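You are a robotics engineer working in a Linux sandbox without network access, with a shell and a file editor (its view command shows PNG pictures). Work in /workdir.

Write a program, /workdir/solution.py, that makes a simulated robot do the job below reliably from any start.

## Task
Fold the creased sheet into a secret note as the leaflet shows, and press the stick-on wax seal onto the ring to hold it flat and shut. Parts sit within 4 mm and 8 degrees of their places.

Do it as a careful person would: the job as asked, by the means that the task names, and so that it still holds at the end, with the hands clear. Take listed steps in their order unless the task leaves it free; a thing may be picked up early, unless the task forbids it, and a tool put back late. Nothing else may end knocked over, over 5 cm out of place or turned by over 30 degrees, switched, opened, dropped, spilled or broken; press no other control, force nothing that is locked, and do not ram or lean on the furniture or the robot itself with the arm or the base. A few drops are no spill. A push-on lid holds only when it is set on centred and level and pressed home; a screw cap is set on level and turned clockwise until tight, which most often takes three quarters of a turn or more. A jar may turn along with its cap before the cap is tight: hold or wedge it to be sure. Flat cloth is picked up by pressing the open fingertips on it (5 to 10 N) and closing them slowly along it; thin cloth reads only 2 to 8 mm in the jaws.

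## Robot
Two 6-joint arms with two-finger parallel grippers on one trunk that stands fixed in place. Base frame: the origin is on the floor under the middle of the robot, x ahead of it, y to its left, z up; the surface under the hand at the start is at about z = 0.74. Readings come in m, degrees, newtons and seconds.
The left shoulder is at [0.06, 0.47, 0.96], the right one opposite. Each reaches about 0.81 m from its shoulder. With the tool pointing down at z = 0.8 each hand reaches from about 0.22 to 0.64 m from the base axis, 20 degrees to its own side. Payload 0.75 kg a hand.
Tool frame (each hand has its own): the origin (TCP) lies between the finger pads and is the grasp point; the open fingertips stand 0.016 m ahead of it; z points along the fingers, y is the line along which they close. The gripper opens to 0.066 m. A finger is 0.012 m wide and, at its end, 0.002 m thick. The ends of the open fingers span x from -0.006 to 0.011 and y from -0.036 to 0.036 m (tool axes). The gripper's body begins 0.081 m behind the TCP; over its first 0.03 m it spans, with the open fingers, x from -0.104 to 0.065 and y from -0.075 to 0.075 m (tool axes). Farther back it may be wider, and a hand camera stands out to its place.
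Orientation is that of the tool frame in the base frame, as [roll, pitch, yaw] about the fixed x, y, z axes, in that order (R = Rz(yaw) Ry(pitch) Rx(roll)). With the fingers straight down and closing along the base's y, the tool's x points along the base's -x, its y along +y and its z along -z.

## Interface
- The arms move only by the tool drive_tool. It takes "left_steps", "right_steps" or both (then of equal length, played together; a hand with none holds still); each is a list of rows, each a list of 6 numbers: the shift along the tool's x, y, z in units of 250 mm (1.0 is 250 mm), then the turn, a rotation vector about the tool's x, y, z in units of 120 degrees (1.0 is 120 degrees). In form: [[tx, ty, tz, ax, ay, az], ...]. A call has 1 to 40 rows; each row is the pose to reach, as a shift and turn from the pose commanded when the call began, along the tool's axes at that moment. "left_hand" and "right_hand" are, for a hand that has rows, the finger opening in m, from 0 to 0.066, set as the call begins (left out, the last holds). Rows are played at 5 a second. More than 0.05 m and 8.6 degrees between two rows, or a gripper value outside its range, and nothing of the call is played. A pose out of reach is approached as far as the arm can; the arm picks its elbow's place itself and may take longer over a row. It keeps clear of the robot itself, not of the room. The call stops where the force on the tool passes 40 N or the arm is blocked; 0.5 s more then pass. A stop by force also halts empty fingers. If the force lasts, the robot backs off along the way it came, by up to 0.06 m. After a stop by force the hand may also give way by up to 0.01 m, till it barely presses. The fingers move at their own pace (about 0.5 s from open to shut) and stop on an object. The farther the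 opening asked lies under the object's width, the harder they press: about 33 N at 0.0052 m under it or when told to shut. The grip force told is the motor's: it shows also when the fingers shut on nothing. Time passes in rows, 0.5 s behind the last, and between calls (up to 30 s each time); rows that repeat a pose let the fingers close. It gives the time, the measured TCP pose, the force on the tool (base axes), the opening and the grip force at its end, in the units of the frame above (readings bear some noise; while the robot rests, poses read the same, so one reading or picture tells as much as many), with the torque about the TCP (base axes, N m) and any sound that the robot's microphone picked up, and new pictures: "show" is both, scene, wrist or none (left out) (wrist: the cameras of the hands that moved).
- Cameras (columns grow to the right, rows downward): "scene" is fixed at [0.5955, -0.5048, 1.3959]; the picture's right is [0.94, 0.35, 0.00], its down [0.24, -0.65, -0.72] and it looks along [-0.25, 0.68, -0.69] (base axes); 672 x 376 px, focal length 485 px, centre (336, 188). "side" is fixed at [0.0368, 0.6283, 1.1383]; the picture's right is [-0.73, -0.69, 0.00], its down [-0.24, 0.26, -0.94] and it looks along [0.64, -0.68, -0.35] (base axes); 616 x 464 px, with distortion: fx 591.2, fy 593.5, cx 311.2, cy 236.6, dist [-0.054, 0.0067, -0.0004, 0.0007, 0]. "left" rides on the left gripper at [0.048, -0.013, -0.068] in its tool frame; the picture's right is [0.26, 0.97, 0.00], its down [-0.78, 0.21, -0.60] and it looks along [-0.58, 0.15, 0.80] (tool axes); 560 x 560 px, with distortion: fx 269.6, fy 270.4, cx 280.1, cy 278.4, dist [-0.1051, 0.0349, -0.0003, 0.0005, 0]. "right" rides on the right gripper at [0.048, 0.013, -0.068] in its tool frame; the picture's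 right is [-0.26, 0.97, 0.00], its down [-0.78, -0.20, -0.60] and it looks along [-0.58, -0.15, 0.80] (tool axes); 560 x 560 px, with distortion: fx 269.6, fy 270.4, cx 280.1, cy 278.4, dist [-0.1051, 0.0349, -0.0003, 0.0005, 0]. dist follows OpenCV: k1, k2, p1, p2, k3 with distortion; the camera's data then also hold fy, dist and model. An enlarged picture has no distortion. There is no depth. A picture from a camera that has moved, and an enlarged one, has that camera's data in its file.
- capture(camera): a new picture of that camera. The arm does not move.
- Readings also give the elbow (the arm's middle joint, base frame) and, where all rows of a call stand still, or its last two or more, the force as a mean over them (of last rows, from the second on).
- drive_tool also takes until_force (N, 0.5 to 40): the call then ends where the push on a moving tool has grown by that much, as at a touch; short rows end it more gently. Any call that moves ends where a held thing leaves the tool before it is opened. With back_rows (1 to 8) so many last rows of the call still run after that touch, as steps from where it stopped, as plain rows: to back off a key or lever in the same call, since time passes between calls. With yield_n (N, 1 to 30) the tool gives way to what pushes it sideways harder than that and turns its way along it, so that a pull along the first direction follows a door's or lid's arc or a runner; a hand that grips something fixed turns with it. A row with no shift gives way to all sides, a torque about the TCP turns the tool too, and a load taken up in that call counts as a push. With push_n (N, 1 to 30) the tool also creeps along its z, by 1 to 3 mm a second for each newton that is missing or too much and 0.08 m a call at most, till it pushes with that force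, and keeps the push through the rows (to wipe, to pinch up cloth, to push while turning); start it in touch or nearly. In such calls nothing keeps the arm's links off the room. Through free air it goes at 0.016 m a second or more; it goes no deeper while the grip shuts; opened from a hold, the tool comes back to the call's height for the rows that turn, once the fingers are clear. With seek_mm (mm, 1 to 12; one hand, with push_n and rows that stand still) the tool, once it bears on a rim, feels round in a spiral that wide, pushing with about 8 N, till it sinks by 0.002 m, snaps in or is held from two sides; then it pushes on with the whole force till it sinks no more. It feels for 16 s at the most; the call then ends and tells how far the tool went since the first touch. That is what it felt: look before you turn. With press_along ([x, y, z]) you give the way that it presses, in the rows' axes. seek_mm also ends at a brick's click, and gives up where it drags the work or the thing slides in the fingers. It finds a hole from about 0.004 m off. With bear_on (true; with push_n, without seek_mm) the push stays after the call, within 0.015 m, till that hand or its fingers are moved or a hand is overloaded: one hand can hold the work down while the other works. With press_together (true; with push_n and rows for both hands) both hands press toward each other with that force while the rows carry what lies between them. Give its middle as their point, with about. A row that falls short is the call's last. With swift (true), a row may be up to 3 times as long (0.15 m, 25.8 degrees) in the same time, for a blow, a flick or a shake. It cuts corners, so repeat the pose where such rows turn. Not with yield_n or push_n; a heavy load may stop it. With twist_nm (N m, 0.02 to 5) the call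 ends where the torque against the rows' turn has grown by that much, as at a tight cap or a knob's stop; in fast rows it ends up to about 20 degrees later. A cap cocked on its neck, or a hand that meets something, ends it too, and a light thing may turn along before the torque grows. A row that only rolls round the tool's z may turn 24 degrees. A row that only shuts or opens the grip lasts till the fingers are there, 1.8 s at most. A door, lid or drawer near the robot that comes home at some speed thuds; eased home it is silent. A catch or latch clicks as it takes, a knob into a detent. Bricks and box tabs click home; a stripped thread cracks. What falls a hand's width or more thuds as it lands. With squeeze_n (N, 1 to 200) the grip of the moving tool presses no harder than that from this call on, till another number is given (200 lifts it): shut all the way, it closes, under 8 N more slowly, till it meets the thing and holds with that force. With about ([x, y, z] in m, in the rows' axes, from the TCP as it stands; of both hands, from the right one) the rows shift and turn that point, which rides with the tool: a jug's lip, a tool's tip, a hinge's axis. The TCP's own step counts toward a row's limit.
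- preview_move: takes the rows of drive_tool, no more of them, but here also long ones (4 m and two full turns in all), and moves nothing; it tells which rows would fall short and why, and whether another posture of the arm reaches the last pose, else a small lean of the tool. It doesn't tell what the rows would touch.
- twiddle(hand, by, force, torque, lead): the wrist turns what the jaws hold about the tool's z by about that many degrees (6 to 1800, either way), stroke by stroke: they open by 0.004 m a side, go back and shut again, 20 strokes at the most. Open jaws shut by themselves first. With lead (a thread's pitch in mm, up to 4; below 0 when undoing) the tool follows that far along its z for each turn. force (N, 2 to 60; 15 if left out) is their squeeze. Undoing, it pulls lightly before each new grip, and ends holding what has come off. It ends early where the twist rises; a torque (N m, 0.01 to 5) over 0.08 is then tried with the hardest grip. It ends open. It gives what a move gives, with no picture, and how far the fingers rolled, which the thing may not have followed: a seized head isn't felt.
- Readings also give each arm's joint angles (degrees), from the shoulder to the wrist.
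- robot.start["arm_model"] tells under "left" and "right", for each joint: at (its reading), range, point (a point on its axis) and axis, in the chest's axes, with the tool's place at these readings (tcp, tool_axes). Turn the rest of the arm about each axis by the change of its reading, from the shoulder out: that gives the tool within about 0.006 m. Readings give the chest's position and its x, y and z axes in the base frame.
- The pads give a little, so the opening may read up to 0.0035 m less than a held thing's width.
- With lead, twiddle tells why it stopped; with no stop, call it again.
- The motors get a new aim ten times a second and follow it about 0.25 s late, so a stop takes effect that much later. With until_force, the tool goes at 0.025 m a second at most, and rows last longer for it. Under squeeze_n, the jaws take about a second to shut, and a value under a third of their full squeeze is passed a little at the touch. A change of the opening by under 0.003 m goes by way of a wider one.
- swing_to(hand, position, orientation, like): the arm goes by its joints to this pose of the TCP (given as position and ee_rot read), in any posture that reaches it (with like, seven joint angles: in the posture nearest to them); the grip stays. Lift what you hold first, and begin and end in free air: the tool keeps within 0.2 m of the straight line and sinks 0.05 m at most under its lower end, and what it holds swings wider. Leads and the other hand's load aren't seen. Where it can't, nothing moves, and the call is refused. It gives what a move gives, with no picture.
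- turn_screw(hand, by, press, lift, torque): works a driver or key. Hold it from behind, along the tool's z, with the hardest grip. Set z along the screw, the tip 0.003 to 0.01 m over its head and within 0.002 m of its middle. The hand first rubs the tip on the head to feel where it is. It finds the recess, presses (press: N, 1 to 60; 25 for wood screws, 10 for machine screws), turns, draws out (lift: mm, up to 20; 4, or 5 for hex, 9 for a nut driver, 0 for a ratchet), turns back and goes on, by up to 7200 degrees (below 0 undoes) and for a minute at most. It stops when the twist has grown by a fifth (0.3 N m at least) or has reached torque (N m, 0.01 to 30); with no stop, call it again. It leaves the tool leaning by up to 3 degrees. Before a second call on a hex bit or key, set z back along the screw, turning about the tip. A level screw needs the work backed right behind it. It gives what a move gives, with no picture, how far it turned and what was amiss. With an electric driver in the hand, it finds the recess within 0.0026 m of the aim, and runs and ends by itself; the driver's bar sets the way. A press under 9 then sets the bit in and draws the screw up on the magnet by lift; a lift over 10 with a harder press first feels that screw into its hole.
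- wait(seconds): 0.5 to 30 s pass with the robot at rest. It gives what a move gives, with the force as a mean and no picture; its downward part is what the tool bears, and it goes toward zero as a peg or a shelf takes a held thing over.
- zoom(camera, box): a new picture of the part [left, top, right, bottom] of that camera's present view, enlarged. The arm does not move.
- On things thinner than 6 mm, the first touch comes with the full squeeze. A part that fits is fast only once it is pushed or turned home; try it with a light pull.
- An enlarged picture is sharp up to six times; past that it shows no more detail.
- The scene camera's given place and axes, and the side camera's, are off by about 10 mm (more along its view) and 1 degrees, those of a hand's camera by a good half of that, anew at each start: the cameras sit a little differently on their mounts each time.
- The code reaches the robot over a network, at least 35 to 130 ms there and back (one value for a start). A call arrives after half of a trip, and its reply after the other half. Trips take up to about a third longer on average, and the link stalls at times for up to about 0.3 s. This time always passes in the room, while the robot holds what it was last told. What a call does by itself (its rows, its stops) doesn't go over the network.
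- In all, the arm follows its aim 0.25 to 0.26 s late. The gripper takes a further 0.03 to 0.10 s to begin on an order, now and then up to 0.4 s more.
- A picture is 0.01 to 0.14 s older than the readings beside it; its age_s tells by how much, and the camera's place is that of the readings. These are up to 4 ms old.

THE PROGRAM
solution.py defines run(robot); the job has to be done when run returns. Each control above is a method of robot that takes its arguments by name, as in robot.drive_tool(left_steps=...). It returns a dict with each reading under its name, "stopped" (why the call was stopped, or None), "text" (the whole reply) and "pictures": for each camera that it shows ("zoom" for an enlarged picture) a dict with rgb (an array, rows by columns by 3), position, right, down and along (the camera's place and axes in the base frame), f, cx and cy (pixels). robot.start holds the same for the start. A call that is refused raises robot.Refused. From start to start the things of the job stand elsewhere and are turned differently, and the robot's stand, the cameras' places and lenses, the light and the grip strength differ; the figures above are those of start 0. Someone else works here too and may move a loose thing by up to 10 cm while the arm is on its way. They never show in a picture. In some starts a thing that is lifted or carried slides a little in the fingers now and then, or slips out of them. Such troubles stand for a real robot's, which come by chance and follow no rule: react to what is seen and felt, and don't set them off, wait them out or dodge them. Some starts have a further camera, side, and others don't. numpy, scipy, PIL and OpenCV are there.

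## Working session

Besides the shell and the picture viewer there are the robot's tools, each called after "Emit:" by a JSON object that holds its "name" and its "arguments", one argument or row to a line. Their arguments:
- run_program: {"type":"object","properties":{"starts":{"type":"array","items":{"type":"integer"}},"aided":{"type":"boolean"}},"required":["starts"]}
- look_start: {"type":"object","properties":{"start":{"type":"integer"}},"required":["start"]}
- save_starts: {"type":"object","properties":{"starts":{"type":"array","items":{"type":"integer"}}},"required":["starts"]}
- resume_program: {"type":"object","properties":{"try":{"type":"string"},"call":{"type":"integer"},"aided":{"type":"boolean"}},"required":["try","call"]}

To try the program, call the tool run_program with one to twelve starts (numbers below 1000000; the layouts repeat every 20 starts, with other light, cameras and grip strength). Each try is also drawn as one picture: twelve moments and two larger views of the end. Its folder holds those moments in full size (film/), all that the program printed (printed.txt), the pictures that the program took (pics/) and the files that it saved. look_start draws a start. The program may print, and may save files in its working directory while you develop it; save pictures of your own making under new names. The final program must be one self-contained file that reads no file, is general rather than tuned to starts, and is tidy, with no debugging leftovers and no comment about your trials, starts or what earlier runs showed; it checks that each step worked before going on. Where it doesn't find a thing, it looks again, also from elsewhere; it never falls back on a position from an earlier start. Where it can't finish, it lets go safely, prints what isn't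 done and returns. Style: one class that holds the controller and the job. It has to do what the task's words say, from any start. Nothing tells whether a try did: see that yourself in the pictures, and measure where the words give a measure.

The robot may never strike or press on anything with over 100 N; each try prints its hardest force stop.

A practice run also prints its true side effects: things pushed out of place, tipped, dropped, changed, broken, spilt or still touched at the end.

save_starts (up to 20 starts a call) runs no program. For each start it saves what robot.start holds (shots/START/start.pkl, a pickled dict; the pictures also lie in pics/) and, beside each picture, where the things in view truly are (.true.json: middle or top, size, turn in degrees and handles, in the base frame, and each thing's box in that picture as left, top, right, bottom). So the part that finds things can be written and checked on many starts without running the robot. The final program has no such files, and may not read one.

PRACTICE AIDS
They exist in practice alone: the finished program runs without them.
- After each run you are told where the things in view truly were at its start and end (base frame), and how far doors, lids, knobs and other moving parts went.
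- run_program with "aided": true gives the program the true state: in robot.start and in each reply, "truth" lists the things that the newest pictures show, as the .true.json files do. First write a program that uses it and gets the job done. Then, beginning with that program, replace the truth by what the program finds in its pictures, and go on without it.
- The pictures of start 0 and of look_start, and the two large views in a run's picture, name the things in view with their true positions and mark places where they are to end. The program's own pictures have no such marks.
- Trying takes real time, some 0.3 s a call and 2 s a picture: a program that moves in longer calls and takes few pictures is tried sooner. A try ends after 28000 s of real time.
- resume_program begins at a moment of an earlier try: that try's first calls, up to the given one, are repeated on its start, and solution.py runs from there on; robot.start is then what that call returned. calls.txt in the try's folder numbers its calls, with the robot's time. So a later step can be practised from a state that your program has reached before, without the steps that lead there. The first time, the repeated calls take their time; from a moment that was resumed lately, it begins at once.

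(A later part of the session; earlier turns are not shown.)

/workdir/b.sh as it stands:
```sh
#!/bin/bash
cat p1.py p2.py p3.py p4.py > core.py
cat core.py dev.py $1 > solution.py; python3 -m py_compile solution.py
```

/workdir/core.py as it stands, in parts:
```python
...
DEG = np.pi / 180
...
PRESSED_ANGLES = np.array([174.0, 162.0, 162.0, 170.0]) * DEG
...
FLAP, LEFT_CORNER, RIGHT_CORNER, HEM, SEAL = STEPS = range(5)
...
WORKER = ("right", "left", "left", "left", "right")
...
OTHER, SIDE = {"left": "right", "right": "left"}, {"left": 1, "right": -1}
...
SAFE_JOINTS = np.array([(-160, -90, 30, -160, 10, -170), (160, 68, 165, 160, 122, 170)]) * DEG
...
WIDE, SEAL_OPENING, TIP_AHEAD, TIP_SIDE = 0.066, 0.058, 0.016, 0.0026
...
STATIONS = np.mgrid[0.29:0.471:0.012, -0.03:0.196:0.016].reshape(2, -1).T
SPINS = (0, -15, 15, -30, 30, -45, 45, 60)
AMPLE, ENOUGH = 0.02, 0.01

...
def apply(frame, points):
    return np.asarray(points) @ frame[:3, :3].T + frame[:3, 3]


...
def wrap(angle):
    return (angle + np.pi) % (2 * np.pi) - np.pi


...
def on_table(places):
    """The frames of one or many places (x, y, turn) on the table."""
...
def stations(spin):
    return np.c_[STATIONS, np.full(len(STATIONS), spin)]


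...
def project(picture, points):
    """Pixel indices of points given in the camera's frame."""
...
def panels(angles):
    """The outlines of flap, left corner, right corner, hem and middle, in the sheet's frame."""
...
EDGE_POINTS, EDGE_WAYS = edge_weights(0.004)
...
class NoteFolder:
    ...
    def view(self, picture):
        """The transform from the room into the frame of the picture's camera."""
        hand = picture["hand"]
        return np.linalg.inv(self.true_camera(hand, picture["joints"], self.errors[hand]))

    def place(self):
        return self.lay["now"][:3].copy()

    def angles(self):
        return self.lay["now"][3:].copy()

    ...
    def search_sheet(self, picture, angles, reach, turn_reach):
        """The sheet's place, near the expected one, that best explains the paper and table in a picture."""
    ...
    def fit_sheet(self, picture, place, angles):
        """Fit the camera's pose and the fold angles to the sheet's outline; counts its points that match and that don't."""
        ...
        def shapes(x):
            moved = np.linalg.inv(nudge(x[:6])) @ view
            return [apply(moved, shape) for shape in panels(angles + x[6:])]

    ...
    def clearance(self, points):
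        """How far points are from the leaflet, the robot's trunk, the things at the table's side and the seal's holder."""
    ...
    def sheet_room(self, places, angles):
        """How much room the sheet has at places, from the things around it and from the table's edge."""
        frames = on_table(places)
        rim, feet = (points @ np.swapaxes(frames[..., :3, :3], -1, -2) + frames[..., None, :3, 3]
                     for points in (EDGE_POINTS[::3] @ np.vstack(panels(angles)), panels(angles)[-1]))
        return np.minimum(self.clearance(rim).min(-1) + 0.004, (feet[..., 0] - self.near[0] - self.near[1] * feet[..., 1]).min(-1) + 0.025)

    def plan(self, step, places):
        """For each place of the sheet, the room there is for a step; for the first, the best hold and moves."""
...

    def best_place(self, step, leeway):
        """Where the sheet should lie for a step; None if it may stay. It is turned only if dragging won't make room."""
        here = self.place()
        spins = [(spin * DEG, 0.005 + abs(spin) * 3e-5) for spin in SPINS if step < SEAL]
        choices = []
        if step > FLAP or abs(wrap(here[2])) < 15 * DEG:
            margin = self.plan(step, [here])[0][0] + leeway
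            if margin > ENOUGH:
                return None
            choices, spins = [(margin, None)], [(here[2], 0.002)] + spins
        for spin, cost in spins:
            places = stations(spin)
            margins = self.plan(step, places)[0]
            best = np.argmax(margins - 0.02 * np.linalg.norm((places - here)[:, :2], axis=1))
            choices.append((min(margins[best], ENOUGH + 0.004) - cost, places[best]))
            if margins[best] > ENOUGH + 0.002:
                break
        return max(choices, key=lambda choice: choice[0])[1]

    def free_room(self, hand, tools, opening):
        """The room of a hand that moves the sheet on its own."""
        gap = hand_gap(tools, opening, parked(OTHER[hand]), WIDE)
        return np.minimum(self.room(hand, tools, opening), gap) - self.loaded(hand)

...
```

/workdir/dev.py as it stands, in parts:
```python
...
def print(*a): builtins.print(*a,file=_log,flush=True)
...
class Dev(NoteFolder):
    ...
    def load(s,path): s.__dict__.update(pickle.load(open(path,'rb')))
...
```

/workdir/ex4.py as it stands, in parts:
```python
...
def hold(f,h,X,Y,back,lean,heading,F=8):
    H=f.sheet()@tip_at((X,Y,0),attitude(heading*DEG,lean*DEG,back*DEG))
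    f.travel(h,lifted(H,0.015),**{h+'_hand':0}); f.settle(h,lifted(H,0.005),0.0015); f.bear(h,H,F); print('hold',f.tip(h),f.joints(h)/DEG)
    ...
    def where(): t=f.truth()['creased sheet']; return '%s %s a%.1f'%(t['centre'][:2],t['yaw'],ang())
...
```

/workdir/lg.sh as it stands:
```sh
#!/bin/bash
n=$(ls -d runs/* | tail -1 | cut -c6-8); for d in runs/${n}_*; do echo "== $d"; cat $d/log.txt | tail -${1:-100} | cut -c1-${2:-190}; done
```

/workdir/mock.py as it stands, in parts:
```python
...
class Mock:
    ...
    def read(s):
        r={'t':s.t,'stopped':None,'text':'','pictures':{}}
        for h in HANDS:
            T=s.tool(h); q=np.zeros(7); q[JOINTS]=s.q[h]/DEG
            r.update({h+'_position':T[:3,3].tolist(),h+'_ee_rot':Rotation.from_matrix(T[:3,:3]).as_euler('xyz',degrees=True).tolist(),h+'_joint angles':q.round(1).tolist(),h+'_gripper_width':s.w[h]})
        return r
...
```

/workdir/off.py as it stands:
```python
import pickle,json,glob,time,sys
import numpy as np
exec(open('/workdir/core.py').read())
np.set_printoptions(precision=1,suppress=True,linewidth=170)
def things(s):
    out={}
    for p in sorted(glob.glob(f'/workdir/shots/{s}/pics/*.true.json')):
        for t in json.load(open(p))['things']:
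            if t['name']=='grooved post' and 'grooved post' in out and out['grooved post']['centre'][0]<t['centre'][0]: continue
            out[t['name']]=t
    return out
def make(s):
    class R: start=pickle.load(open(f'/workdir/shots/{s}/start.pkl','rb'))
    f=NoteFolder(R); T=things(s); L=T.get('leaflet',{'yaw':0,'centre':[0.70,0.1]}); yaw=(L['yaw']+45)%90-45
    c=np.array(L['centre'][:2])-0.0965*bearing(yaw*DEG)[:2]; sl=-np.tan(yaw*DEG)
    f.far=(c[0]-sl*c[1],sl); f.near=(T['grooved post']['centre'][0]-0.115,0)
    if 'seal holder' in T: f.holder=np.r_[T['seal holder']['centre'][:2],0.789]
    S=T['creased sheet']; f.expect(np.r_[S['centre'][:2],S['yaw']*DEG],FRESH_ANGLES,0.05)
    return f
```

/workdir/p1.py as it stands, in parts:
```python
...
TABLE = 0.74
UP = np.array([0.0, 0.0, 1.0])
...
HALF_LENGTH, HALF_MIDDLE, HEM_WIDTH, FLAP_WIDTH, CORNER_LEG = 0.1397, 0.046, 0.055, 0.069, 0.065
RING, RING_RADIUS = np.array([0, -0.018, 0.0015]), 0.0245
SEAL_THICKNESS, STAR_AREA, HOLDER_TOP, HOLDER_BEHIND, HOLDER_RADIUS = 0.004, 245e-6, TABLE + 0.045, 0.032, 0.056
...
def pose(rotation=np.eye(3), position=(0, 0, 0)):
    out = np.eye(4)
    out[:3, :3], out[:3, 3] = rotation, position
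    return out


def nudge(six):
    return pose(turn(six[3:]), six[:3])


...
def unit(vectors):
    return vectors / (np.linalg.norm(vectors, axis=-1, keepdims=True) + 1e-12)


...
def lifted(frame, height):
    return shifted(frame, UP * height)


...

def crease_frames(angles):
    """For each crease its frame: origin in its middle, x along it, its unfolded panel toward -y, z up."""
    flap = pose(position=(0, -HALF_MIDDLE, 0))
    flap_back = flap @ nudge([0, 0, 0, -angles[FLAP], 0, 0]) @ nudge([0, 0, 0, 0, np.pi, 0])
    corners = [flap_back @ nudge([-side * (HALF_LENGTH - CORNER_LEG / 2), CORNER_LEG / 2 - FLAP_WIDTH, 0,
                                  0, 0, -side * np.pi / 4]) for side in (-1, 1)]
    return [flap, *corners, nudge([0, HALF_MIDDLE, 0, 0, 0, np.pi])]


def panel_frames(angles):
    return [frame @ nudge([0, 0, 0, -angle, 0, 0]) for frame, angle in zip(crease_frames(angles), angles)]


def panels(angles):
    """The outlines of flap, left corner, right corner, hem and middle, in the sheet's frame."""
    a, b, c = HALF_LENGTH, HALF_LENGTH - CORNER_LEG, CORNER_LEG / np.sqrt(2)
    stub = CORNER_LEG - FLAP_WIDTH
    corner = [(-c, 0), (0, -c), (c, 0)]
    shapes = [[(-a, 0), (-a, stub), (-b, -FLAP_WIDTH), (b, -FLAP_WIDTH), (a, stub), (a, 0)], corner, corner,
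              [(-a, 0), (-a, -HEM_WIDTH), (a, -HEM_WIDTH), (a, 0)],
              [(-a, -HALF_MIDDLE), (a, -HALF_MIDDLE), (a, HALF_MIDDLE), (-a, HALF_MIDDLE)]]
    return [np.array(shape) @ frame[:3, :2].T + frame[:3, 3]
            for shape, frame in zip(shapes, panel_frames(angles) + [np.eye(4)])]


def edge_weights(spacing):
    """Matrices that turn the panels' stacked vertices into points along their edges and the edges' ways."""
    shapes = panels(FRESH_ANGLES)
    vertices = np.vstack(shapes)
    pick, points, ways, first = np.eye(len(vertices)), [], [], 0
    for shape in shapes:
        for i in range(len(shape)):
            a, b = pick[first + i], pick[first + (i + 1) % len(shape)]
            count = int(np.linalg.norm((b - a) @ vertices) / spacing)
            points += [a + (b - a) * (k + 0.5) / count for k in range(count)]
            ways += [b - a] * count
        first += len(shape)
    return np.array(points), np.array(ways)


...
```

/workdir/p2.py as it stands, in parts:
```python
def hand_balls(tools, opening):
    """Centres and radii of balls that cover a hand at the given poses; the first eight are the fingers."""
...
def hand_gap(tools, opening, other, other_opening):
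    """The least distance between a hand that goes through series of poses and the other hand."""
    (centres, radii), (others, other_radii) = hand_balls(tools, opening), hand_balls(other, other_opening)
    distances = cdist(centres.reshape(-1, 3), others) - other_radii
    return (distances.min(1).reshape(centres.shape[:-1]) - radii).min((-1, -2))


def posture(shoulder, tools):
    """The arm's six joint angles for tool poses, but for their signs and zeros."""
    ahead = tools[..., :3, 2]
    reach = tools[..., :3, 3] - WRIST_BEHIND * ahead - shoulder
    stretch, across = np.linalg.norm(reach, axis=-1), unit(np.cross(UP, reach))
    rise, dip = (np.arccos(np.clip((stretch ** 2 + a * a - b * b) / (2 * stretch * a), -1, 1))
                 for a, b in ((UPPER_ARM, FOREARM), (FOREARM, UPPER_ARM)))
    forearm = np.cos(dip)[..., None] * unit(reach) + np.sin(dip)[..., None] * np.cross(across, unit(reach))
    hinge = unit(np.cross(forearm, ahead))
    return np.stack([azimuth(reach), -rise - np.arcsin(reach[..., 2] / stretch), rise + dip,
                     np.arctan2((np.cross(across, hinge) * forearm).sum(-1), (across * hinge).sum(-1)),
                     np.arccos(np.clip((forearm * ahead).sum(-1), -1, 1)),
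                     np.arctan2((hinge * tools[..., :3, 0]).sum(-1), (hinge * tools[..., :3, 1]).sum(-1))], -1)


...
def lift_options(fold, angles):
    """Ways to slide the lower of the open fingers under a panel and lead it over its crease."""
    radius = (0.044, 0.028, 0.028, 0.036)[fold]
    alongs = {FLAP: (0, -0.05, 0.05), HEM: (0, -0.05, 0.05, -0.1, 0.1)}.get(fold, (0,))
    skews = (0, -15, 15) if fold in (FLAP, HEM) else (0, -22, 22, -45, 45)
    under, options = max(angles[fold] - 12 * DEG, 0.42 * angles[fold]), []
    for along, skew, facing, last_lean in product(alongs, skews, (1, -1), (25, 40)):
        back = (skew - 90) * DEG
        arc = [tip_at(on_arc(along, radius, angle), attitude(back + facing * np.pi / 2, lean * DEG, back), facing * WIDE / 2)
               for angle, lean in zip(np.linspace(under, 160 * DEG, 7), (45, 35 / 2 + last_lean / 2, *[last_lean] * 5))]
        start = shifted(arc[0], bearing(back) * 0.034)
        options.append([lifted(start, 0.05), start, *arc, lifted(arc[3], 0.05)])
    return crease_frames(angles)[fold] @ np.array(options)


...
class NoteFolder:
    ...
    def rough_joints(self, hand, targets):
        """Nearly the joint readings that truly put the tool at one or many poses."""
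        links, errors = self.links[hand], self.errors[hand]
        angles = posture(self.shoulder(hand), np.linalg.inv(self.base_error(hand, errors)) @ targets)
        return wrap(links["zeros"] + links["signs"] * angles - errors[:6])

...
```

```bash
cd /workdir; sed -i 's/else (0, -22, 22, -45, 45)/else (0, -22, 22, -45, 45, -62, 62)/' p2.py; ./b.sh; cat > t10.py <<'E'
exec(open('off.py').read())
def parts(f,h,T,op):
    j=f.rough_joints(h,T); sl=np.minimum(j-SAFE_JOINTS[0],SAFE_JOINTS[1]-j); c,r=hand_balls(T,op); cl=f.clearance(c)-r
    a=np.unravel_index(sl.argmin(),sl.shape); b=np.unravel_index(cl.argmin(),cl.shape)
    return 'J%d@%d %.0f  B%d@%d %.0f'%(a[1],a[0],sl.min()*100,b[1],b[0],cl.min()*1e3)
for s in map(int,sys.argv[1:]):
  f=make(s)
  for step in (1,2):
    for yaw in (-15,0,15):
        P=stations(yaw*DEG); m,_=f.plan(step,P); p=P[m.argmax()]; _,(hold,lift,press)=f.plan(step,[p]); S=on_table(p); w=WORKER[step]
        ang=np.where(np.arange(4)<step,PRESSED_ANGLES,f.angles())
        print(s,step,yaw,'%.1f n%d'%(m.max()*1e3,(m>ENOUGH).sum()),p[:2]*1e3,'sheet %.0f'%(f.sheet_room(p,ang)*1e3),'| hold',parts(f,OTHER[w],S@hold,0),'| lift',parts(f,w,S@lift,WIDE),'gap %.0f'%(hand_gap(lift,WIDE,hold[1],0)*1e3),'| press',parts(f,w,S@press,0),'gap %.0f'%(hand_gap(press,0,hold[1],0)*1e3))
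E
python3 t10.py 16 14 6
```

```text
16 1 -15 11.8 n1 [350. -30.] sheet 12 | hold J1@1 39  B19@1 21 | lift J1@8 38  B19@2 24 gap 21 | press J1@6 41  B8@8 22 gap 21
16 1 0 11.2 n1 [362. -30.] sheet 11 | hold J1@1 24  B8@1 39 | lift J1@8 36  B19@2 16 gap 21 | press J1@6 35  B19@1 19 gap 21
16 1 15 5.6 n0 [362. -30.] sheet 16 | hold J1@1 39  B8@1 16 | lift J4@1 17  B19@2 9 gap 12 | press J1@8 27  B19@1 20 gap 18
16 2 -15 1.0 n0 [314.   2.] sheet 2 | hold J4@1 33  B14@1 7 | lift J2@9 10  B21@1 6 gap 20 | press J1@7 5  B19@1 46 gap 5
16 2 0 8.3 n0 [314.   2.] sheet 8 | hold J4@1 9  B8@1 38 | lift J4@1 18  B21@2 15 gap 15 | press J1@7 16  B21@1 17 gap 30
16 2 15 1.7 n0 [350. -30.] sheet 24 | hold J4@0 3  B19@1 19 | lift J5@1 6  B19@2 18 gap 15 | press J1@7 5  B19@1 26 gap 15
14 1 -15 18.1 n37 [374.  98.] sheet 31 | hold J4@1 17  B8@1 17 | lift J4@3 33  B19@2 29 gap 21 | press J4@1 38  B14@8 28 gap 21
14 1 0 15.3 n23 [386. 114.] sheet 24 | hold J1@1 15  B21@1 22 | lift J4@3 17  B19@2 24 gap 26 | press J4@1 44  B8@1 20 gap 33
14 1 15 9.2 n0 [374.  82.] sheet 29 | hold J1@1 14  B8@1 12 | lift J4@3 21  B19@2 19 gap 12 | press J1@8 46  B8@1 18 gap 33
14 2 -15 16.4 n23 [350. 114.] sheet 28 | hold J4@1 26  B19@1 53 | lift J1@2 39  B21@2 21 gap 35 | press J1@7 29  B21@1 24 gap 31
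14 2 0 19.6 n56 [338. 194.] sheet 23 | hold J1@1 20  B19@1 23 | lift J1@1 21  B8@1 28 gap 59 | press J1@7 37  B21@1 47 gap 56
14 2 15 18.8 n61 [350. 194.] sheet 24 | hold J1@1 18  B19@1 55 | lift J1@2 48  B21@2 22 gap 42 | press J1@7 41  B8@7 52 gap 55
6 1 -15 18.2 n38 [374.  34.] sheet 19 | hold J1@1 24  B8@1 29 | lift J4@3 33  B19@2 29 gap 26 | press J4@1 49  B19@1 19 gap 21
6 1 0 17.0 n32 [374.  66.] sheet 26 | hold J1@1 18  B8@1 23 | lift J4@2 41  B19@2 27 gap 20 | press J4@1 38  B19@1 29 gap 44
6 1 15 10.5 n2 [386.   2.] sheet 26 | hold J1@1 11  B8@1 11 | lift J4@2 21  B19@2 30 gap 13 | press J1@8 21  B19@1 21 gap 43
6 2 -15 13.7 n9 [326.  50.] sheet 14 | hold J4@1 16  B19@1 29 | lift J1@3 33  B21@1 28 gap 35 | press J1@7 18  B21@1 27 gap 43
6 2 0 16.4 n22 [326.  34.] sheet 20 | hold J4@1 17  B14@1 19 | lift J4@1 20  B21@2 39 gap 33 | press J1@7 22  B21@1 42 gap 36
6 2 15 14.1 n16 [350.   2.] sheet 24 | hold J4@1 15  B21@1 40 | lift J1@8 30  B21@2 18 gap 16 | press J1@7 17  B21@1 48 gap 30
```

```bash
cd /workdir; python3 - <<'E'
p=open('p4.py').read()
a=p.index('    def best_place'); b=p.index('    def free_room')
p=p[:a]+'''    def best_place(self, step, leeway):
        """Where the sheet should lie for a step, its hem toward the left; None if it may stay."""
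        here, choices = self.place(), []
        askew = abs(wrap(here[2]))
        spins = [(0, 0.004)] if step < SEAL and askew > 4 * DEG else []
        if step > FLAP or askew < 12 * DEG:
            margin = self.plan(step, [here])[0][0] + leeway
            if margin > ENOUGH:
                return None
            choices, spins = [(margin, None)], [(here[2], 0.002)] + spins
        for spin, cost in spins:
            places = stations(spin)
            margins = self.plan(step, places)[0]
            best = np.argmax(margins - 0.02 * np.linalg.norm((places - here)[:, :2], axis=1))
            choices.append((min(margins[best], ENOUGH + 0.002) - cost, places[best]))
        return max(choices, key=lambda choice: choice[0])[1]

'''+p[b:]
open('p4.py','w').write(p)
p=open('p1.py').read()
p=p.replace("SPINS = (0, -15, 15, -30, 30, -45, 45, 60)\n","")
open('p1.py','w').write(p)
E
./b.sh
```

```text
(no output)
```

Emit:
{"name": "run_program", "arguments": {
  "starts": [12],
  "aided": true
}}

```text
start 12: the program ran to its end; ended at 738 s after 391 calls; force stops 0; side effects: none; picture: runs/033_start12/film.png
truly, at the start (base frame, m): creased sheet middle [0.467, 0.042, 0.74], turned -92.0 degrees; stick-on wax seal middle [0.343, -0.218, 0.787], turned -90.0 degrees; seal holder middle [0.375, -0.217, 0.762], turned -90.0 degrees; creased sheet left corner middle [0.379, 0.163, 0.751], turned to -16.0 degrees (shut -180.0, open 0.0); creased sheet front flap middle [0.391, 0.045, 0.75], turned to 17.9 degrees (shut 180.0, open 0.0); grooved post middle [0.38, -0.415, 0.785], turned -180.0 degrees; grooved post middle [0.315, -0.415, 0.785], turned 0.0 degrees; creased sheet right corner middle [0.37, -0.072, 0.751], turned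 to -16.0 degrees (shut -180.0, open 0.0); creased sheet hem middle [0.539, 0.039, 0.749], turned to 20.0 degrees (shut 180.0, open 0.0); grooved post middle [0.38, -0.48, 0.785], turned -90.0 degrees; grooved post middle [0.315, -0.48, 0.785], turned -90.0 degrees; post box roof middle [0.51, -0.445, 0.765], turned -90.0 degrees; leaflet middle [0.706, 0.005, 0.873], turned -89.0 degrees
truly, at the end (base frame, m): creased sheet middle [0.336, 0.062, 0.74], turned -1.0 degrees; stick-on wax seal middle [0.334, 0.044, 0.744], turned -2.0 degrees; grooved post middle [0.315, -0.415, 0.785], turned 0.0 degrees; grooved post middle [0.38, -0.415, 0.785], turned -180.0 degrees; seal holder middle [0.374, -0.217, 0.762], turned -90.0 degrees; grooved post middle [0.315, -0.48, 0.785], turned -90.0 degrees; grooved post middle [0.38, -0.48, 0.785], turned -90.0 degrees; post box roof middle [0.51, -0.445, 0.765], turned -90.0 degrees; creased sheet hem middle [0.337, 0.081, 0.742], turned to 180.0 degrees (shut 180.0, open 0.0); creased sheet front flap middle [0.336, 0.047, 0.741], turned to 180.0 degrees (shut 180.0, open 0.0); creased sheet left corner middle [0.24, 0.044, 0.741], turned to -179.8 degrees (shut -180.0, open 0.0); creased sheet right corner middle [0.431, 0.039, 0.741], turned to -179.8 degrees (shut -180.0, open 0.0); post box base middle [0.435, -0.62, 0.75], turned -90.0 degrees
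truly, parts that move: creased sheet left corner turns from -180 (shut) to 0 (open) degrees: -16 at the start, -180.1 to -15.8 on the way, -179.8 at the end; creased sheet front flap turns from 180 (shut) to 0 (open) degrees: 17.9 at the start, 17.9 to 180.1 on the way, 180 at the end; creased sheet right corner turns from -180 (shut) to 0 (open) degrees: -16 at the start, -180.1 to -15.8 on the way, -179.8 at the end; creased sheet hem turns from 180 (shut) to 0 (open) degrees: 20 at the start, 10.4 to 180.1 on the way, 180 at the end
```

```bash
cd /workdir; ./lg.sh 90 170
```

```text
== runs/033_start12
t17 locate 212/5 E [18. 16. 16. 21.] [464.  39. -94.] | T 18 16 16 20 (467 42 -92)
t46 calibrate left n7 fingers 5 far [608. -20.] near [184. 260.] E [18. 16. 16. 20.] [467.  39. -92.] | T 18 16 16 20 (467 42 -92)
t77 calibrate right n13 fingers 5 far [604. -20.] near [180.  80.] E [18. 16. 16. 20.] [466.  35. -93.] | T 18 16 16 20 (467 42 -92)
t86 find_seal [ 340.1 -223.   -90.4] z785 holder [ 372.1 -223.2] | TS [0.343, -0.218, 0.787] -90.0 0 
  confirm left 158/6 sur 8 d [0.2 0.2 0.1]
t118 turn_sheet [434.  18.   0.] -> [422.  34.  -0.] fold 0 | T 49 16 16 19 (428 55 -5)
  views [('169/6', [51.0, 17.0, 17.0, 19.0]), ('164/2', [49.0, 18.0, 16.0, 20.0])]
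t133 locate 164/2 E [50. 16. 16. 19.] [427.  48.  -6.] | T 49 16 16 19 (428 55 -5)
  confirm left 117/7 sur 2 d [-0.2 -0.   0.1]
t149 bring 0 margin 18.6 | T 49 16 16 19 (428 55 -5)
  confirm right 160/7 sur 18 d [0.4 0.4 0.3]
t215 fold 0 | T 175 16 16 19 (426 53 -6)
  views [('266/1', [187.0, 12.0, 12.0, 10.0]), ('218/0', [159.0, 16.0, 20.0, 12.0])]
  new lay, surprise 4359 218/0 E [158.  16.  17.   9.] [426.  43.  -6.] | T 156 18 16 10 (423 40 -6)
t228 locate 218/0 E [158.  16.  17.   9.] [426.  43.  -6.] | T 156 18 16 10 (423 40 -6)
  confirm left 222/6 sur 32 d [ 0.9 -0.2  0.1]
t243 bring 0 margin 19.7 | T 156 18 16 11 (423 41 -6)
t292 fold 0 | T 175 18 16 11 (422 39 -7)
  views [('235/6', [177.0, -4.0, 23.0, 13.0]), ('203/8', [175.0, 10.0, 18.0, 13.0])]
t306 locate 203/8 E [177.  -5.  22.  12.] [419.  49.  -5.] | T 174 68 16 13 (414 52 -5)
  confirm right 121/4 sur 10 d [0.2 0.1 0.3]
t324 bring 1 margin 18.2 | T 180 68 16 13 (414 51 -5)
  new lay, surprise 247 257/12 E [178.  -3.  13.  13.] [419.  47.  -5.] | T 180 68 16 13 (414 51 -5)
  confirm left 257/12 sur 247 d [0.3 1.7 0.3]
t372 fold 1 | T 180 162 16 13 (413 50 -5)
  views [('235/8', [172.0, 162.0, 13.0, 13.0]), ('210/6', [173.0, 161.0, 13.0, 13.0])]
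t393 locate 210/6 E [172. 162.  13.  12.] [418.  47.  -6.] | T 175 162 16 13 (413 49 -5)
  confirm left 129/2 sur 3 d [0.1 0.2 0.1]
t411 drag [350.  130.   -5.6] | T 175 162 16 13 (340 136 -6)
t414 locate 207/7 E [173. 162.  13.  12.] [347. 134.  -6.] | T 175 162 16 13 (340 136 -6)
  confirm right 119/12 sur 13 d [-0.2 -0.2  1. ]
t428 bring 2 margin 18.8 | T 180 162 16 13 (340 135 -5)
  new lay, surprise 84 114/6 E [179. 163.  12.  13.] [345. 132.  -6.] | T 180 162 16 13 (339 134 -6)
  confirm left 114/6 sur 84 d [2.  2.7 0.1]
t483 fold 2 | T 180 162 162 13 (338 133 -5)
  views [('221/9', [168.0, 162.0, 163.0, 13.0]), ('207/3', [175.0, 163.0, 173.0, 13.0])]
t505 locate 207/3 E [170. 162. 162.  13.] [344. 131.  -6.] | T 174 162 162 13 (338 133 -5)
  confirm right 92/7 sur 6 d [ 0.  -0.6  0.1]
t520 bring 3 margin 19.9 | T 180 180 162 13 (339 131 -5)
  confirm left 202/7 sur 40 d [0.  0.6 0. ]
t575 fold 3 | T 180 180 162 171 (340 130 -4)
  views [('294/17', [171.0, 164.0, 163.0, 170.0]), ('263/17', [168.0, 164.0, 160.0, 170.0])]
t596 locate 263/17 E [166. 165. 164. 170.] [344. 128.  -5.] | T 177 162 162 170 (340 129 -4)
  confirm left 170/3 sur 27 d [-0.7 -0.2 -0. ]
t613 drag [338.   34.   -4.6] | T 177 162 162 171 (337 35 -4)
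t615 locate 268/11 E [167. 165. 164. 170.] [339.  34.  -4.] | T 177 162 162 171 (337 35 -4)
  confirm left 122/10 sur 30 d [-1.9 -0.  -0.1]
t628 bring 4 margin 20.0 | T 180 180 180 180 (334 37 -3)
  confirm right 281/8 sur 29 d [ 3.2 -1.5 -0.5]
t635 find_seal [ 346.9 -219.6  -89.7] z785 holder [ 378.9 -219.4] | TS [0.343, -0.218, 0.787] -90.0 0 
t653 pick_seal [ 346.  -219.1  -89.9] w 0.0443 | TS [0.344, -0.218, 0.805] -91.0 0 
  confirm right 204/8 sur 39 d [-1.3 -2.1 -0.3]
  confirm right 165/4 sur 11 d [-0.4 -0.7 -0.3]
t672 set_seal ring [  0.6 -16.6   1.5] grasp [  0.5   4.1 -89.6] | TS [0.334, 0.022, 0.744] -3.0 2 | T 180 180 180 180 (336 40 -3)
t710 seal_note False miss 0.0 | TS [0.334, 0.018, 0.744] -2.0 0 | T 180 180 180 180 (336 36 -1)
  views [('304/14', [175.0, 177.0, 177.0, 179.0]), ('259/2', [179.0, 179.0, 179.0, 180.0])]
  new lay, surprise 1291 259/2 E [173. 176. 177. 179.] [344.  58.  -2.] | T 180 180 180 180 (336 62 -1)
t724 locate 259/2 E [173. 176. 177. 179.] [342.  59.  -2.] | T 180 180 180 180 (336 62 -1)
  confirm right 307/0 sur 33 d [ 0.9 -0.  -0.2]
t733 seal_note True miss 0.9 | TS [0.334, 0.044, 0.744] -2.0 0 | T 180 180 180 180 (336 62 -1)
END t737 | T 180 180 180 180 (336 62 -1) | TS [0.334, 0.044, 0.744] -2.0 0 real 494
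```

View /workdir/runs/033_start12/film.png

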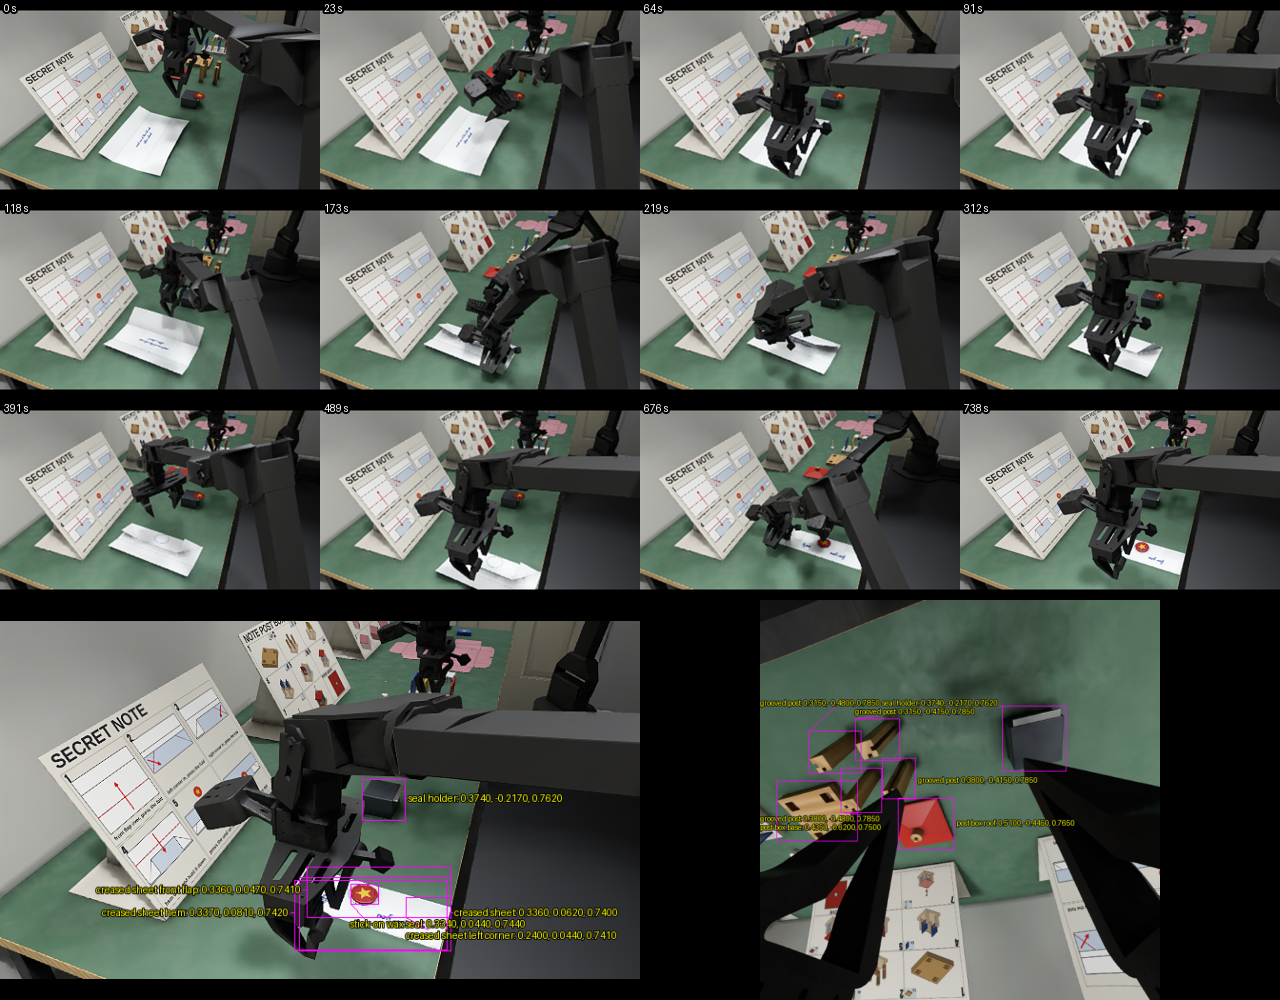

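```bash
cd /workdir; ls runs/033_start12 | tr '\n' ' '; ls runs/033_start12/pics | tr '\n' ' ' | cut -c1-1500; du -sh runs/033_start12; df -h . | tail -1
```

```text
calls.txt f0_228.pkl f0_86.pkl f1_306.pkl f2_393.pkl f3_505.pkl film film.png log.txt marks.txt pics printed.txt rec_133.pkl rec_17.pkl rec_228.pkl rec_306.pkl rec_393.pkl rec_505.pkl rec_596.pkl rec_724.pkl seal_596.pkl seal_724.pkl solution.py 000_left.json 000_left.png 000_right.json 000_right.png 000_scene.json 000_scene.png 000_side.json 000_side.png 012_left.json 012_left.png 016_left.json 016_left.png 018_left.json 018_left.png 021_left.json 021_left.png 023_left.json 023_left.png 026_left.json 026_left.png 030_left.json 030_left.png 037_right.json 037_right.png 039_right.json 039_right.png 042_right.json 042_right.png 044_right.json 044_right.png 047_right.json 047_right.png 051_right.json 051_right.png 053_right.json 053_right.png 055_right.json 055_right.png 058_right.json 058_right.png 064_left.json 064_left.png 080_left.json 080_left.png 083_left.json 083_left.png 086_left.json 086_left.png 097_right.json 097_right.png 143_left.json 143_left.png 146_left.json 146_left.png 149_left.json 149_left.png 192_left.json 192_left.png 195_left.json 195_left.png 201_right.json 201_right.png 207_left.json 207_left.png 238_left.json 238_left.png 242_left.json 242_left.png 244_left.json 244_left.png 254_left.json 254_left.png 258_right.json 258_right.png 264_left.json 264_left.png 299_left.json 299_left.png 302_left.json 302_left.png 307_right.json 307_right.png 312_left.json 312_left.png 345_left.json 345_left.png 348_left.json 348_left.png 350_left.json 350_left.png 359_left.json 359_left.png 361_left.json 361_left.png 371_right.json 371_right.png 373_right.json 373_right.png 375_right.json 375_right.png 377_right.json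 377_right.png 380_right.json 380_right.png 394_right.json 394_right.png 396_right.json 396_right.pn
95M	runs/033_start12
/dev/vda        252G  2.3G   79G   3% /
```

```bash
cd /workdir; cat > t11.py <<'E'
exec(open('off.py').read())
def loadrec(s,path):
    f=make(s); f.__dict__.update(pickle.load(open(path,'rb'))); return f
if __name__=='__main__':
  ims=[]
  for name,ang in (('505',(174.4,162,162,13)),('596',(177,162,162,170)),('724',(180,180,180,180))):
    f=loadrec(12,f'runs/033_start12/rec_{name}.pkl'); ang=np.array(ang)*DEG
    p=f.rec[0]; f.covariance=f.covariance*1e-6
    place=f.search_sheet(p,ang,0.048,0.1); g=f.fit_sheet(p,place,ang); print(g['matched'],g['missed'],g['angles']/DEG)
    im=cv2.resize(p['rgb'],None,fx=3,fy=3,interpolation=cv2.INTER_CUBIC)
    px=(project(p,apply(g['view'],EDGE_POINTS@np.vstack(panels(ang))))+.5)*3-.5
    for q in px: cv2.circle(im,tuple(q.round().astype(int)),1,(255,0,0),-1)
    y0=max(0,int(px[:,1].min())-20); ims.append(im[y0:int(px[:,1].max())+20,150:1530])
  cv2.imwrite('pics/m.png',np.vstack(ims)[...,::-1])
E
python3 t11.py
```

```text
216 14 [173.4 161.  161.6  12.9]
294 17 [176.4 162.2 161.6 170.1]
301 15 [178.8 177.3 176.8 179.2]
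```

View /workdir/pics/m.png

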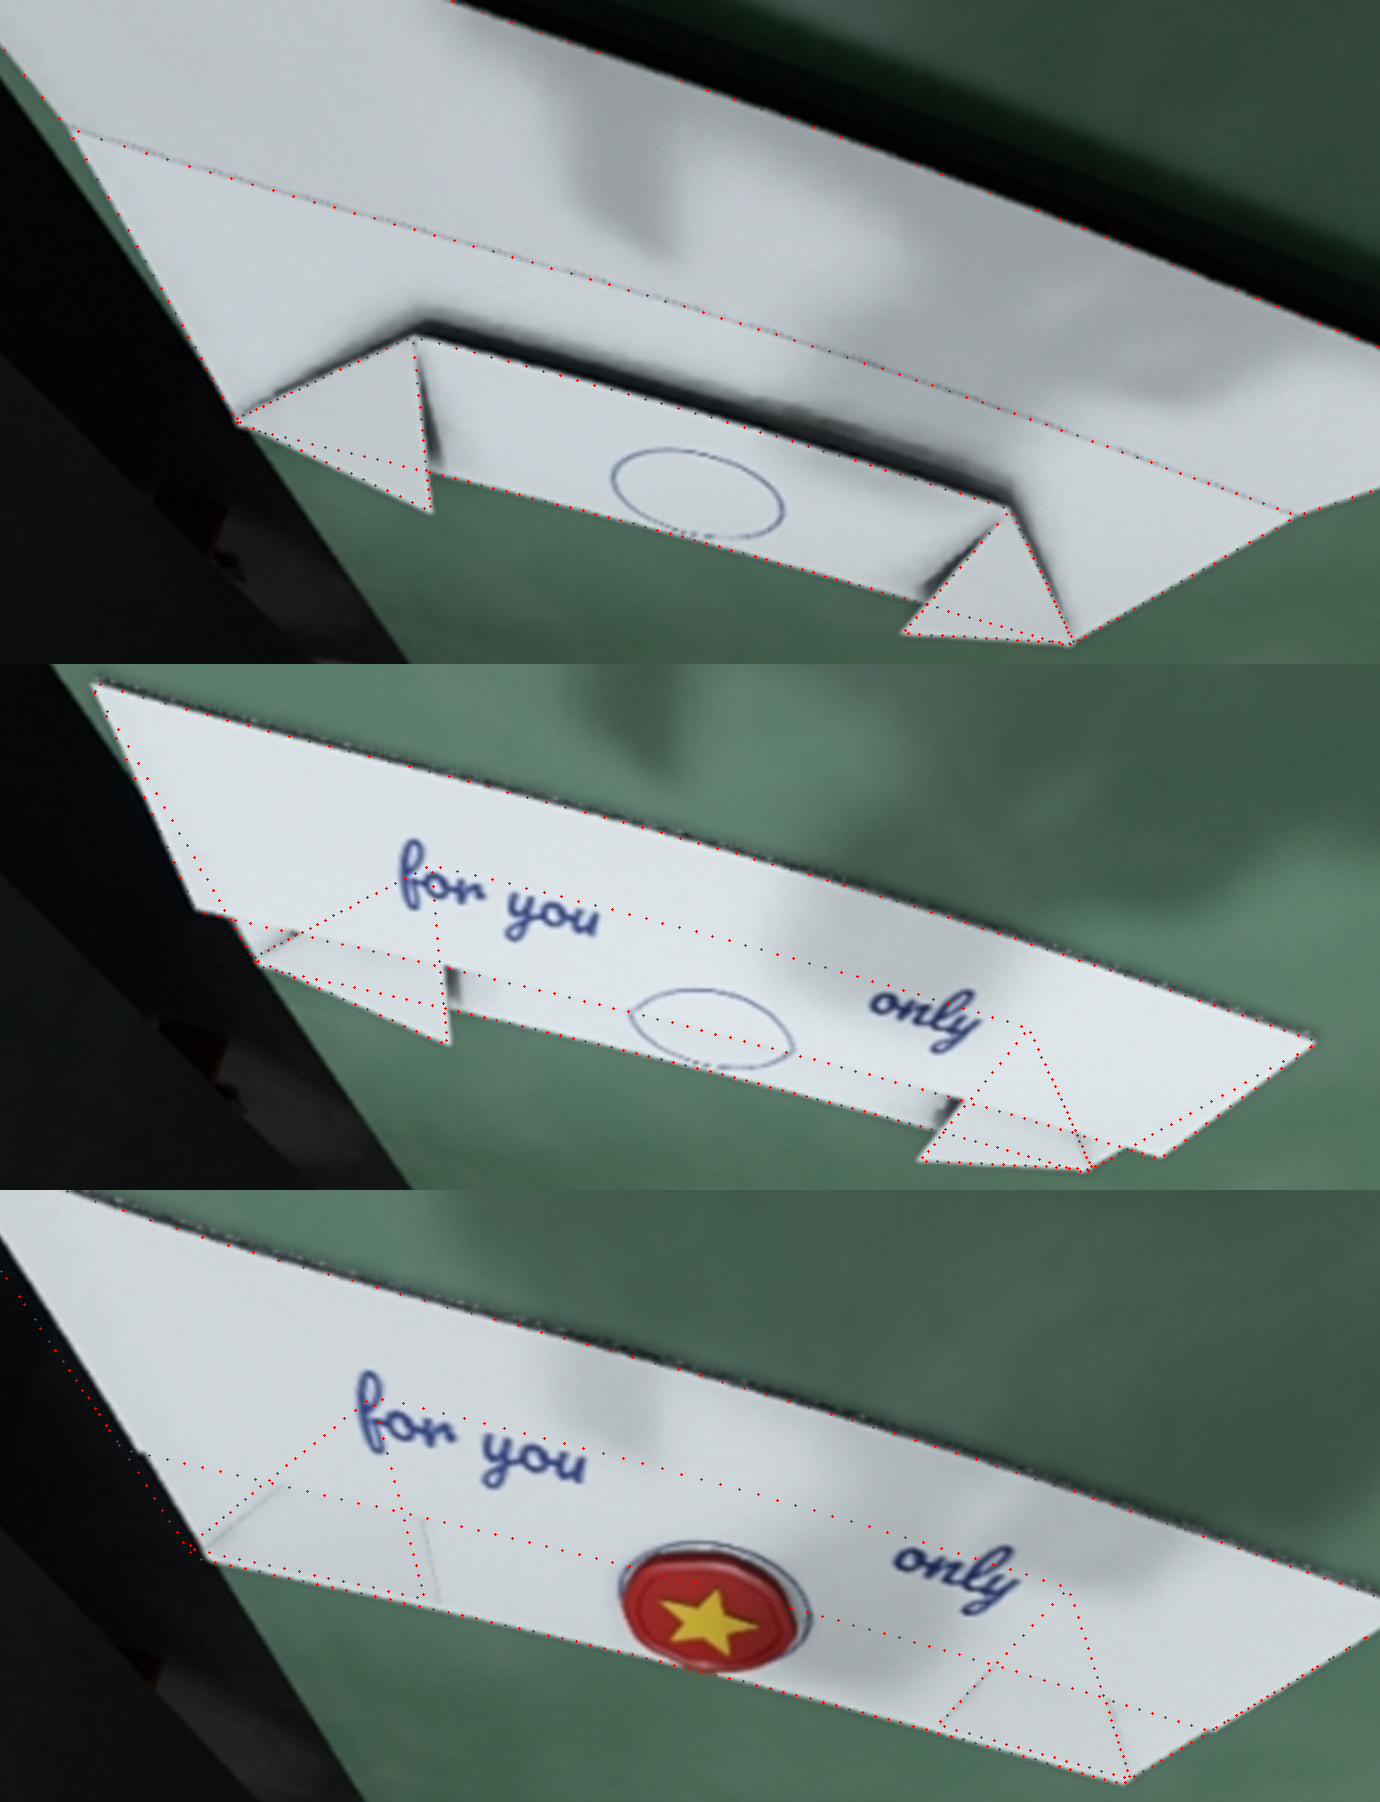

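```bash
cd /workdir; python3 - <<'E'
p=open('p1.py').read()
p=p.replace('''def crease_frames(angles):
    """For each crease its frame: origin in its middle, x along it, its unfolded panel toward -y, z up."""
    flap = pose(position=(0, -HALF_MIDDLE, 0))
    flap_back = flap @ nudge([0, 0, 0, -angles[FLAP], 0, 0]) @ nudge([0, 0, 0, 0, np.pi, 0])
''','''def hinge(fold, angle):
    """A panel's frame in that of its crease; the crease's axis lies a little above the paper."""
    return lifted(nudge([0, 0, 0, -angle, 0, 0]) @ pose(position=-UP * HINGE_HEIGHTS[fold]), HINGE_HEIGHTS[fold])


def crease_frames(angles):
    """For each crease its frame: origin in its middle, x along it, its unfolded panel toward -y, z up."""
    flap = pose(position=(0, -HALF_MIDDLE, 0))
    flap_back = flap @ hinge(FLAP, angles[FLAP]) @ nudge([0, 0, 0, 0, np.pi, 0])
''')
p=p.replace('''def panel_frames(angles):
    return [frame @ nudge([0, 0, 0, -angle, 0, 0]) for frame, angle in zip(crease_frames(angles), angles)]


''','')
p=p.replace('''    return [np.array(shape) @ frame[:3, :2].T + frame[:3, 3]
            for shape, frame in zip(shapes, panel_frames(angles) + [np.eye(4)])]
''','''    frames = [frame @ hinge(fold, angles[fold]) for fold, frame in enumerate(crease_frames(angles))] + [np.eye(4)]
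    return [np.array(shape) @ frame[:3, :2].T + frame[:3, 3] for shape, frame in zip(shapes, frames)]
''')
p=p.replace('''        for i in range(len(shape)):
''','''        for i in (1, 3) if shape is shapes[-1] else range(len(shape)):
''')
p=p.replace('''points along their edges and the edges' ways."""''','''points along their edges and the edges' ways; creases count once."""''')
p=p.replace("RING, RING_RADIUS","HINGE_HEIGHTS = [0.00025, 0.00025, 0.00025, 0.00075]\nRING, RING_RADIUS",1)
open('p1.py','w').write(p)
p=open('p2.py').read()
p=p.replace("    hinge = unit(np.cross(forearm, ahead))","    pivot = unit(np.cross(forearm, ahead))").replace("np.cross(across, hinge)","np.cross(across, pivot)").replace("(across * hinge)","(across * pivot)").replace("(hinge * tools","(pivot * tools")
open('p2.py','w').write(p)
E
./b.sh; cat > t12.py <<'E'
exec(open('t11.py').read().split("if __name__")[0])
cases=(('133',(49,16,16,19)),('393',(175,162,16,13)),('505',(174.4,162,162,13)),('596',(177,162,162,170)),('724',(180,180,180,180)))
F=[loadrec(12,f'runs/033_start12/rec_{n}.pkl') for n,_ in cases]; P={}
for hs in ((0,0,0),(.25,.25,.75),(.25,.25,1),(.5,.5,1),(.5,.25,.75),(0,.25,.5)):
  HINGE_HEIGHTS[:]=np.array(hs)[[0,1,1,2]]*1e-3; print(hs)
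  for f,(n,ang) in zip(F,cases):
    ang=np.array(ang)*DEG; f.covariance=np.eye(len(f.covariance))*(4*DEG)**2; o=''
    for i,p in enumerate(f.rec):
        if (n,i) not in P: P[n,i]=f.search_sheet(p,ang,0.048,0.1)
        g=f.fit_sheet(p,P[n,i],ang); z=(np.linalg.inv(f.view(p))@g['view'])[2,3]-TABLE
        o+='%3d/%2d %s z%.1f | '%(g['matched'],g['missed'],(g['angles']-ang)/DEG,z*1e3)
    print('  ',n,o)
E
python3 t12.py
```

```text
(0, 0, 0)
   133 169/ 6 [1.5 1.1 1.4 0.2] z-0.0 | 164/ 2 [0.2 1.3 0.4 1.1] z1.0 | 
   393 179/ 6 [-2.6  0.2 -2.9 -0.2] z0.1 | 154/ 6 [-1.5 -0.6 -1.9  0.1] z-0.6 | 
   505 175/ 6 [-5.7  0.2  0.7 -0.2] z0.4 | 160/12 [-7.4  0.8 -2.6 -0.1] z-0.2 | 
   596 182/13 [-5.4  1.6  0.8  0.1] z1.7 | 151/17 [-8.2  1.1 -3.1  0.2] z3.3 | 
   724 193/ 3 [-16.4  -1.8  -2.   -0.9] z3.7 | 148/ 2 [-1.3  0.   0.  -0.5] z2.4 | 
(0.25, 0.25, 0.75)
   133 169/ 7 [1.1 0.9 1.1 0.5] z-0.0 | 165/ 2 [0.1 1.1 0.3 1.1] z0.3 | 
   393 179/ 4 [-0.8  0.7 -0.6  0.5] z-0.0 | 153/ 7 [-1.  -0.5 -1.9 -0.3] z-1.2 | 
   505 170/ 6 [-1.7  0.   0.9  0.1] z0.3 | 161/11 [-6.8  0.9 -2.2 -0.3] z-0.8 | 
   596 176/14 [-2.   1.4  0.8  0.5] z0.6 | 151/15 [-8.4  1.4 -3.   1.2] z1.8 | 
   724 166/ 9 [-14.4  -1.3  -1.4   1.4] z4.5 | 151/ 1 [-1.2  0.  -0.1  1.5] z1.4 | 
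(0.25, 0.25, 1)
   133 169/ 6 [1.2 0.9 1.2 0.6] z-0.0 | 166/ 1 [0.1 1.  0.3 1.1] z0.2 | 
   393 179/ 4 [-0.8  0.7 -0.5  0.6] z-0.0 | 153/ 7 [-1.  -0.5 -1.9 -0.3] z-1.3 | 
   505 170/ 6 [-1.7  0.   0.9  0.1] z0.3 | 161/11 [-6.9  0.9 -2.1 -0.3] z-0.9 | 
   596 162/10 [-2.4  1.4  0.7  0.8] z0.4 | 150/14 [-8.9  1.2 -3.   1.4] z1.4 | 
   724 128/ 8 [-13.8  -1.4  -1.5   2.2] z5.5 | 151/ 1 [-1.1  0.  -0.1  2.1] z1.2 | 
(0.5, 0.5, 1)
   133 169/ 7 [0.9 0.8 1.  0.6] z-0.0 | 166/ 1 [0.1 0.4 0.3 1.1] z-0.1 | 
   393 175/ 7 [0.9 1.3 1.6 0.9] z-0.1 | 153/ 6 [ 0.4  0.  -0.3 -0.3] z-1.5 | 
   505 171/ 7 [1.4 0.2 1.6 0.4] z0.1 | 163/10 [-6.6  1.4 -1.7 -0.4] z-1.2 | 
   596 159/10 [2.4 0.9 0.4 0.7] z0.2 | 153/12 [-8.4  1.7 -2.6  1.3] z1.0 | 
   724 128/ 9 [-10.8  -1.   -1.    1.9] z3.3 | 151/ 3 [-1.   0.  -0.1  2.1] z0.9 | 
(0.5, 0.25, 0.75)
   133 169/ 7 [0.9 0.7 0.9 0.6] z-0.0 | 166/ 1 [0.2 0.9 0.3 1.1] z0.1 | 
   393 176/ 6 [0.2 0.5 0.5 1. ] z-0.1 | 153/ 7 [-0.5 -0.4 -1.8 -0.4] z-1.4 | 
   505 169/ 9 [-0.6 -0.1  0.9  0.6] z0.2 | 161/10 [-6.8  0.9 -2.4 -0.4] z-1.1 | 
   596 177/13 [-0.8  1.2  0.6  0.5] z0.5 | 154/12 [-8.3  1.5 -3.1  1.2] z1.4 | 
   724 168/ 8 [-13.   -1.5  -1.6   1.3] z2.3 | 151/ 1 [-0.8  0.  -0.   1.4] z1.2 | 
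(0, 0.25, 0.5)
   133 169/ 6 [1.5 1.1 1.4 0.3] z-0.0 | 164/ 2 [0.1 1.1 0.3 1.1] z0.7 | 
   393 179/ 6 [-1.6  0.8 -1.4 -0.1] z0.1 | 154/ 6 [-1.4 -0.6 -2.  -0.1] z-0.8 | 
   505 177/ 4 [-2.3  0.2  0.8 -0.2] z0.4 | 161/11 [-7.   1.  -2.1 -0.1] z-0.4 | 
   596 179/14 [-2.4  1.5  0.7  0.5] z1.1 | 150/16 [-8.3  1.3 -2.8  0.9] z2.6 | 
   724 193/ 4 [-14.3  -1.3  -1.4   0.5] z4.8 | 151/ 0 [-1.3  0.  -0.1  0.8] z1.9 | 
```

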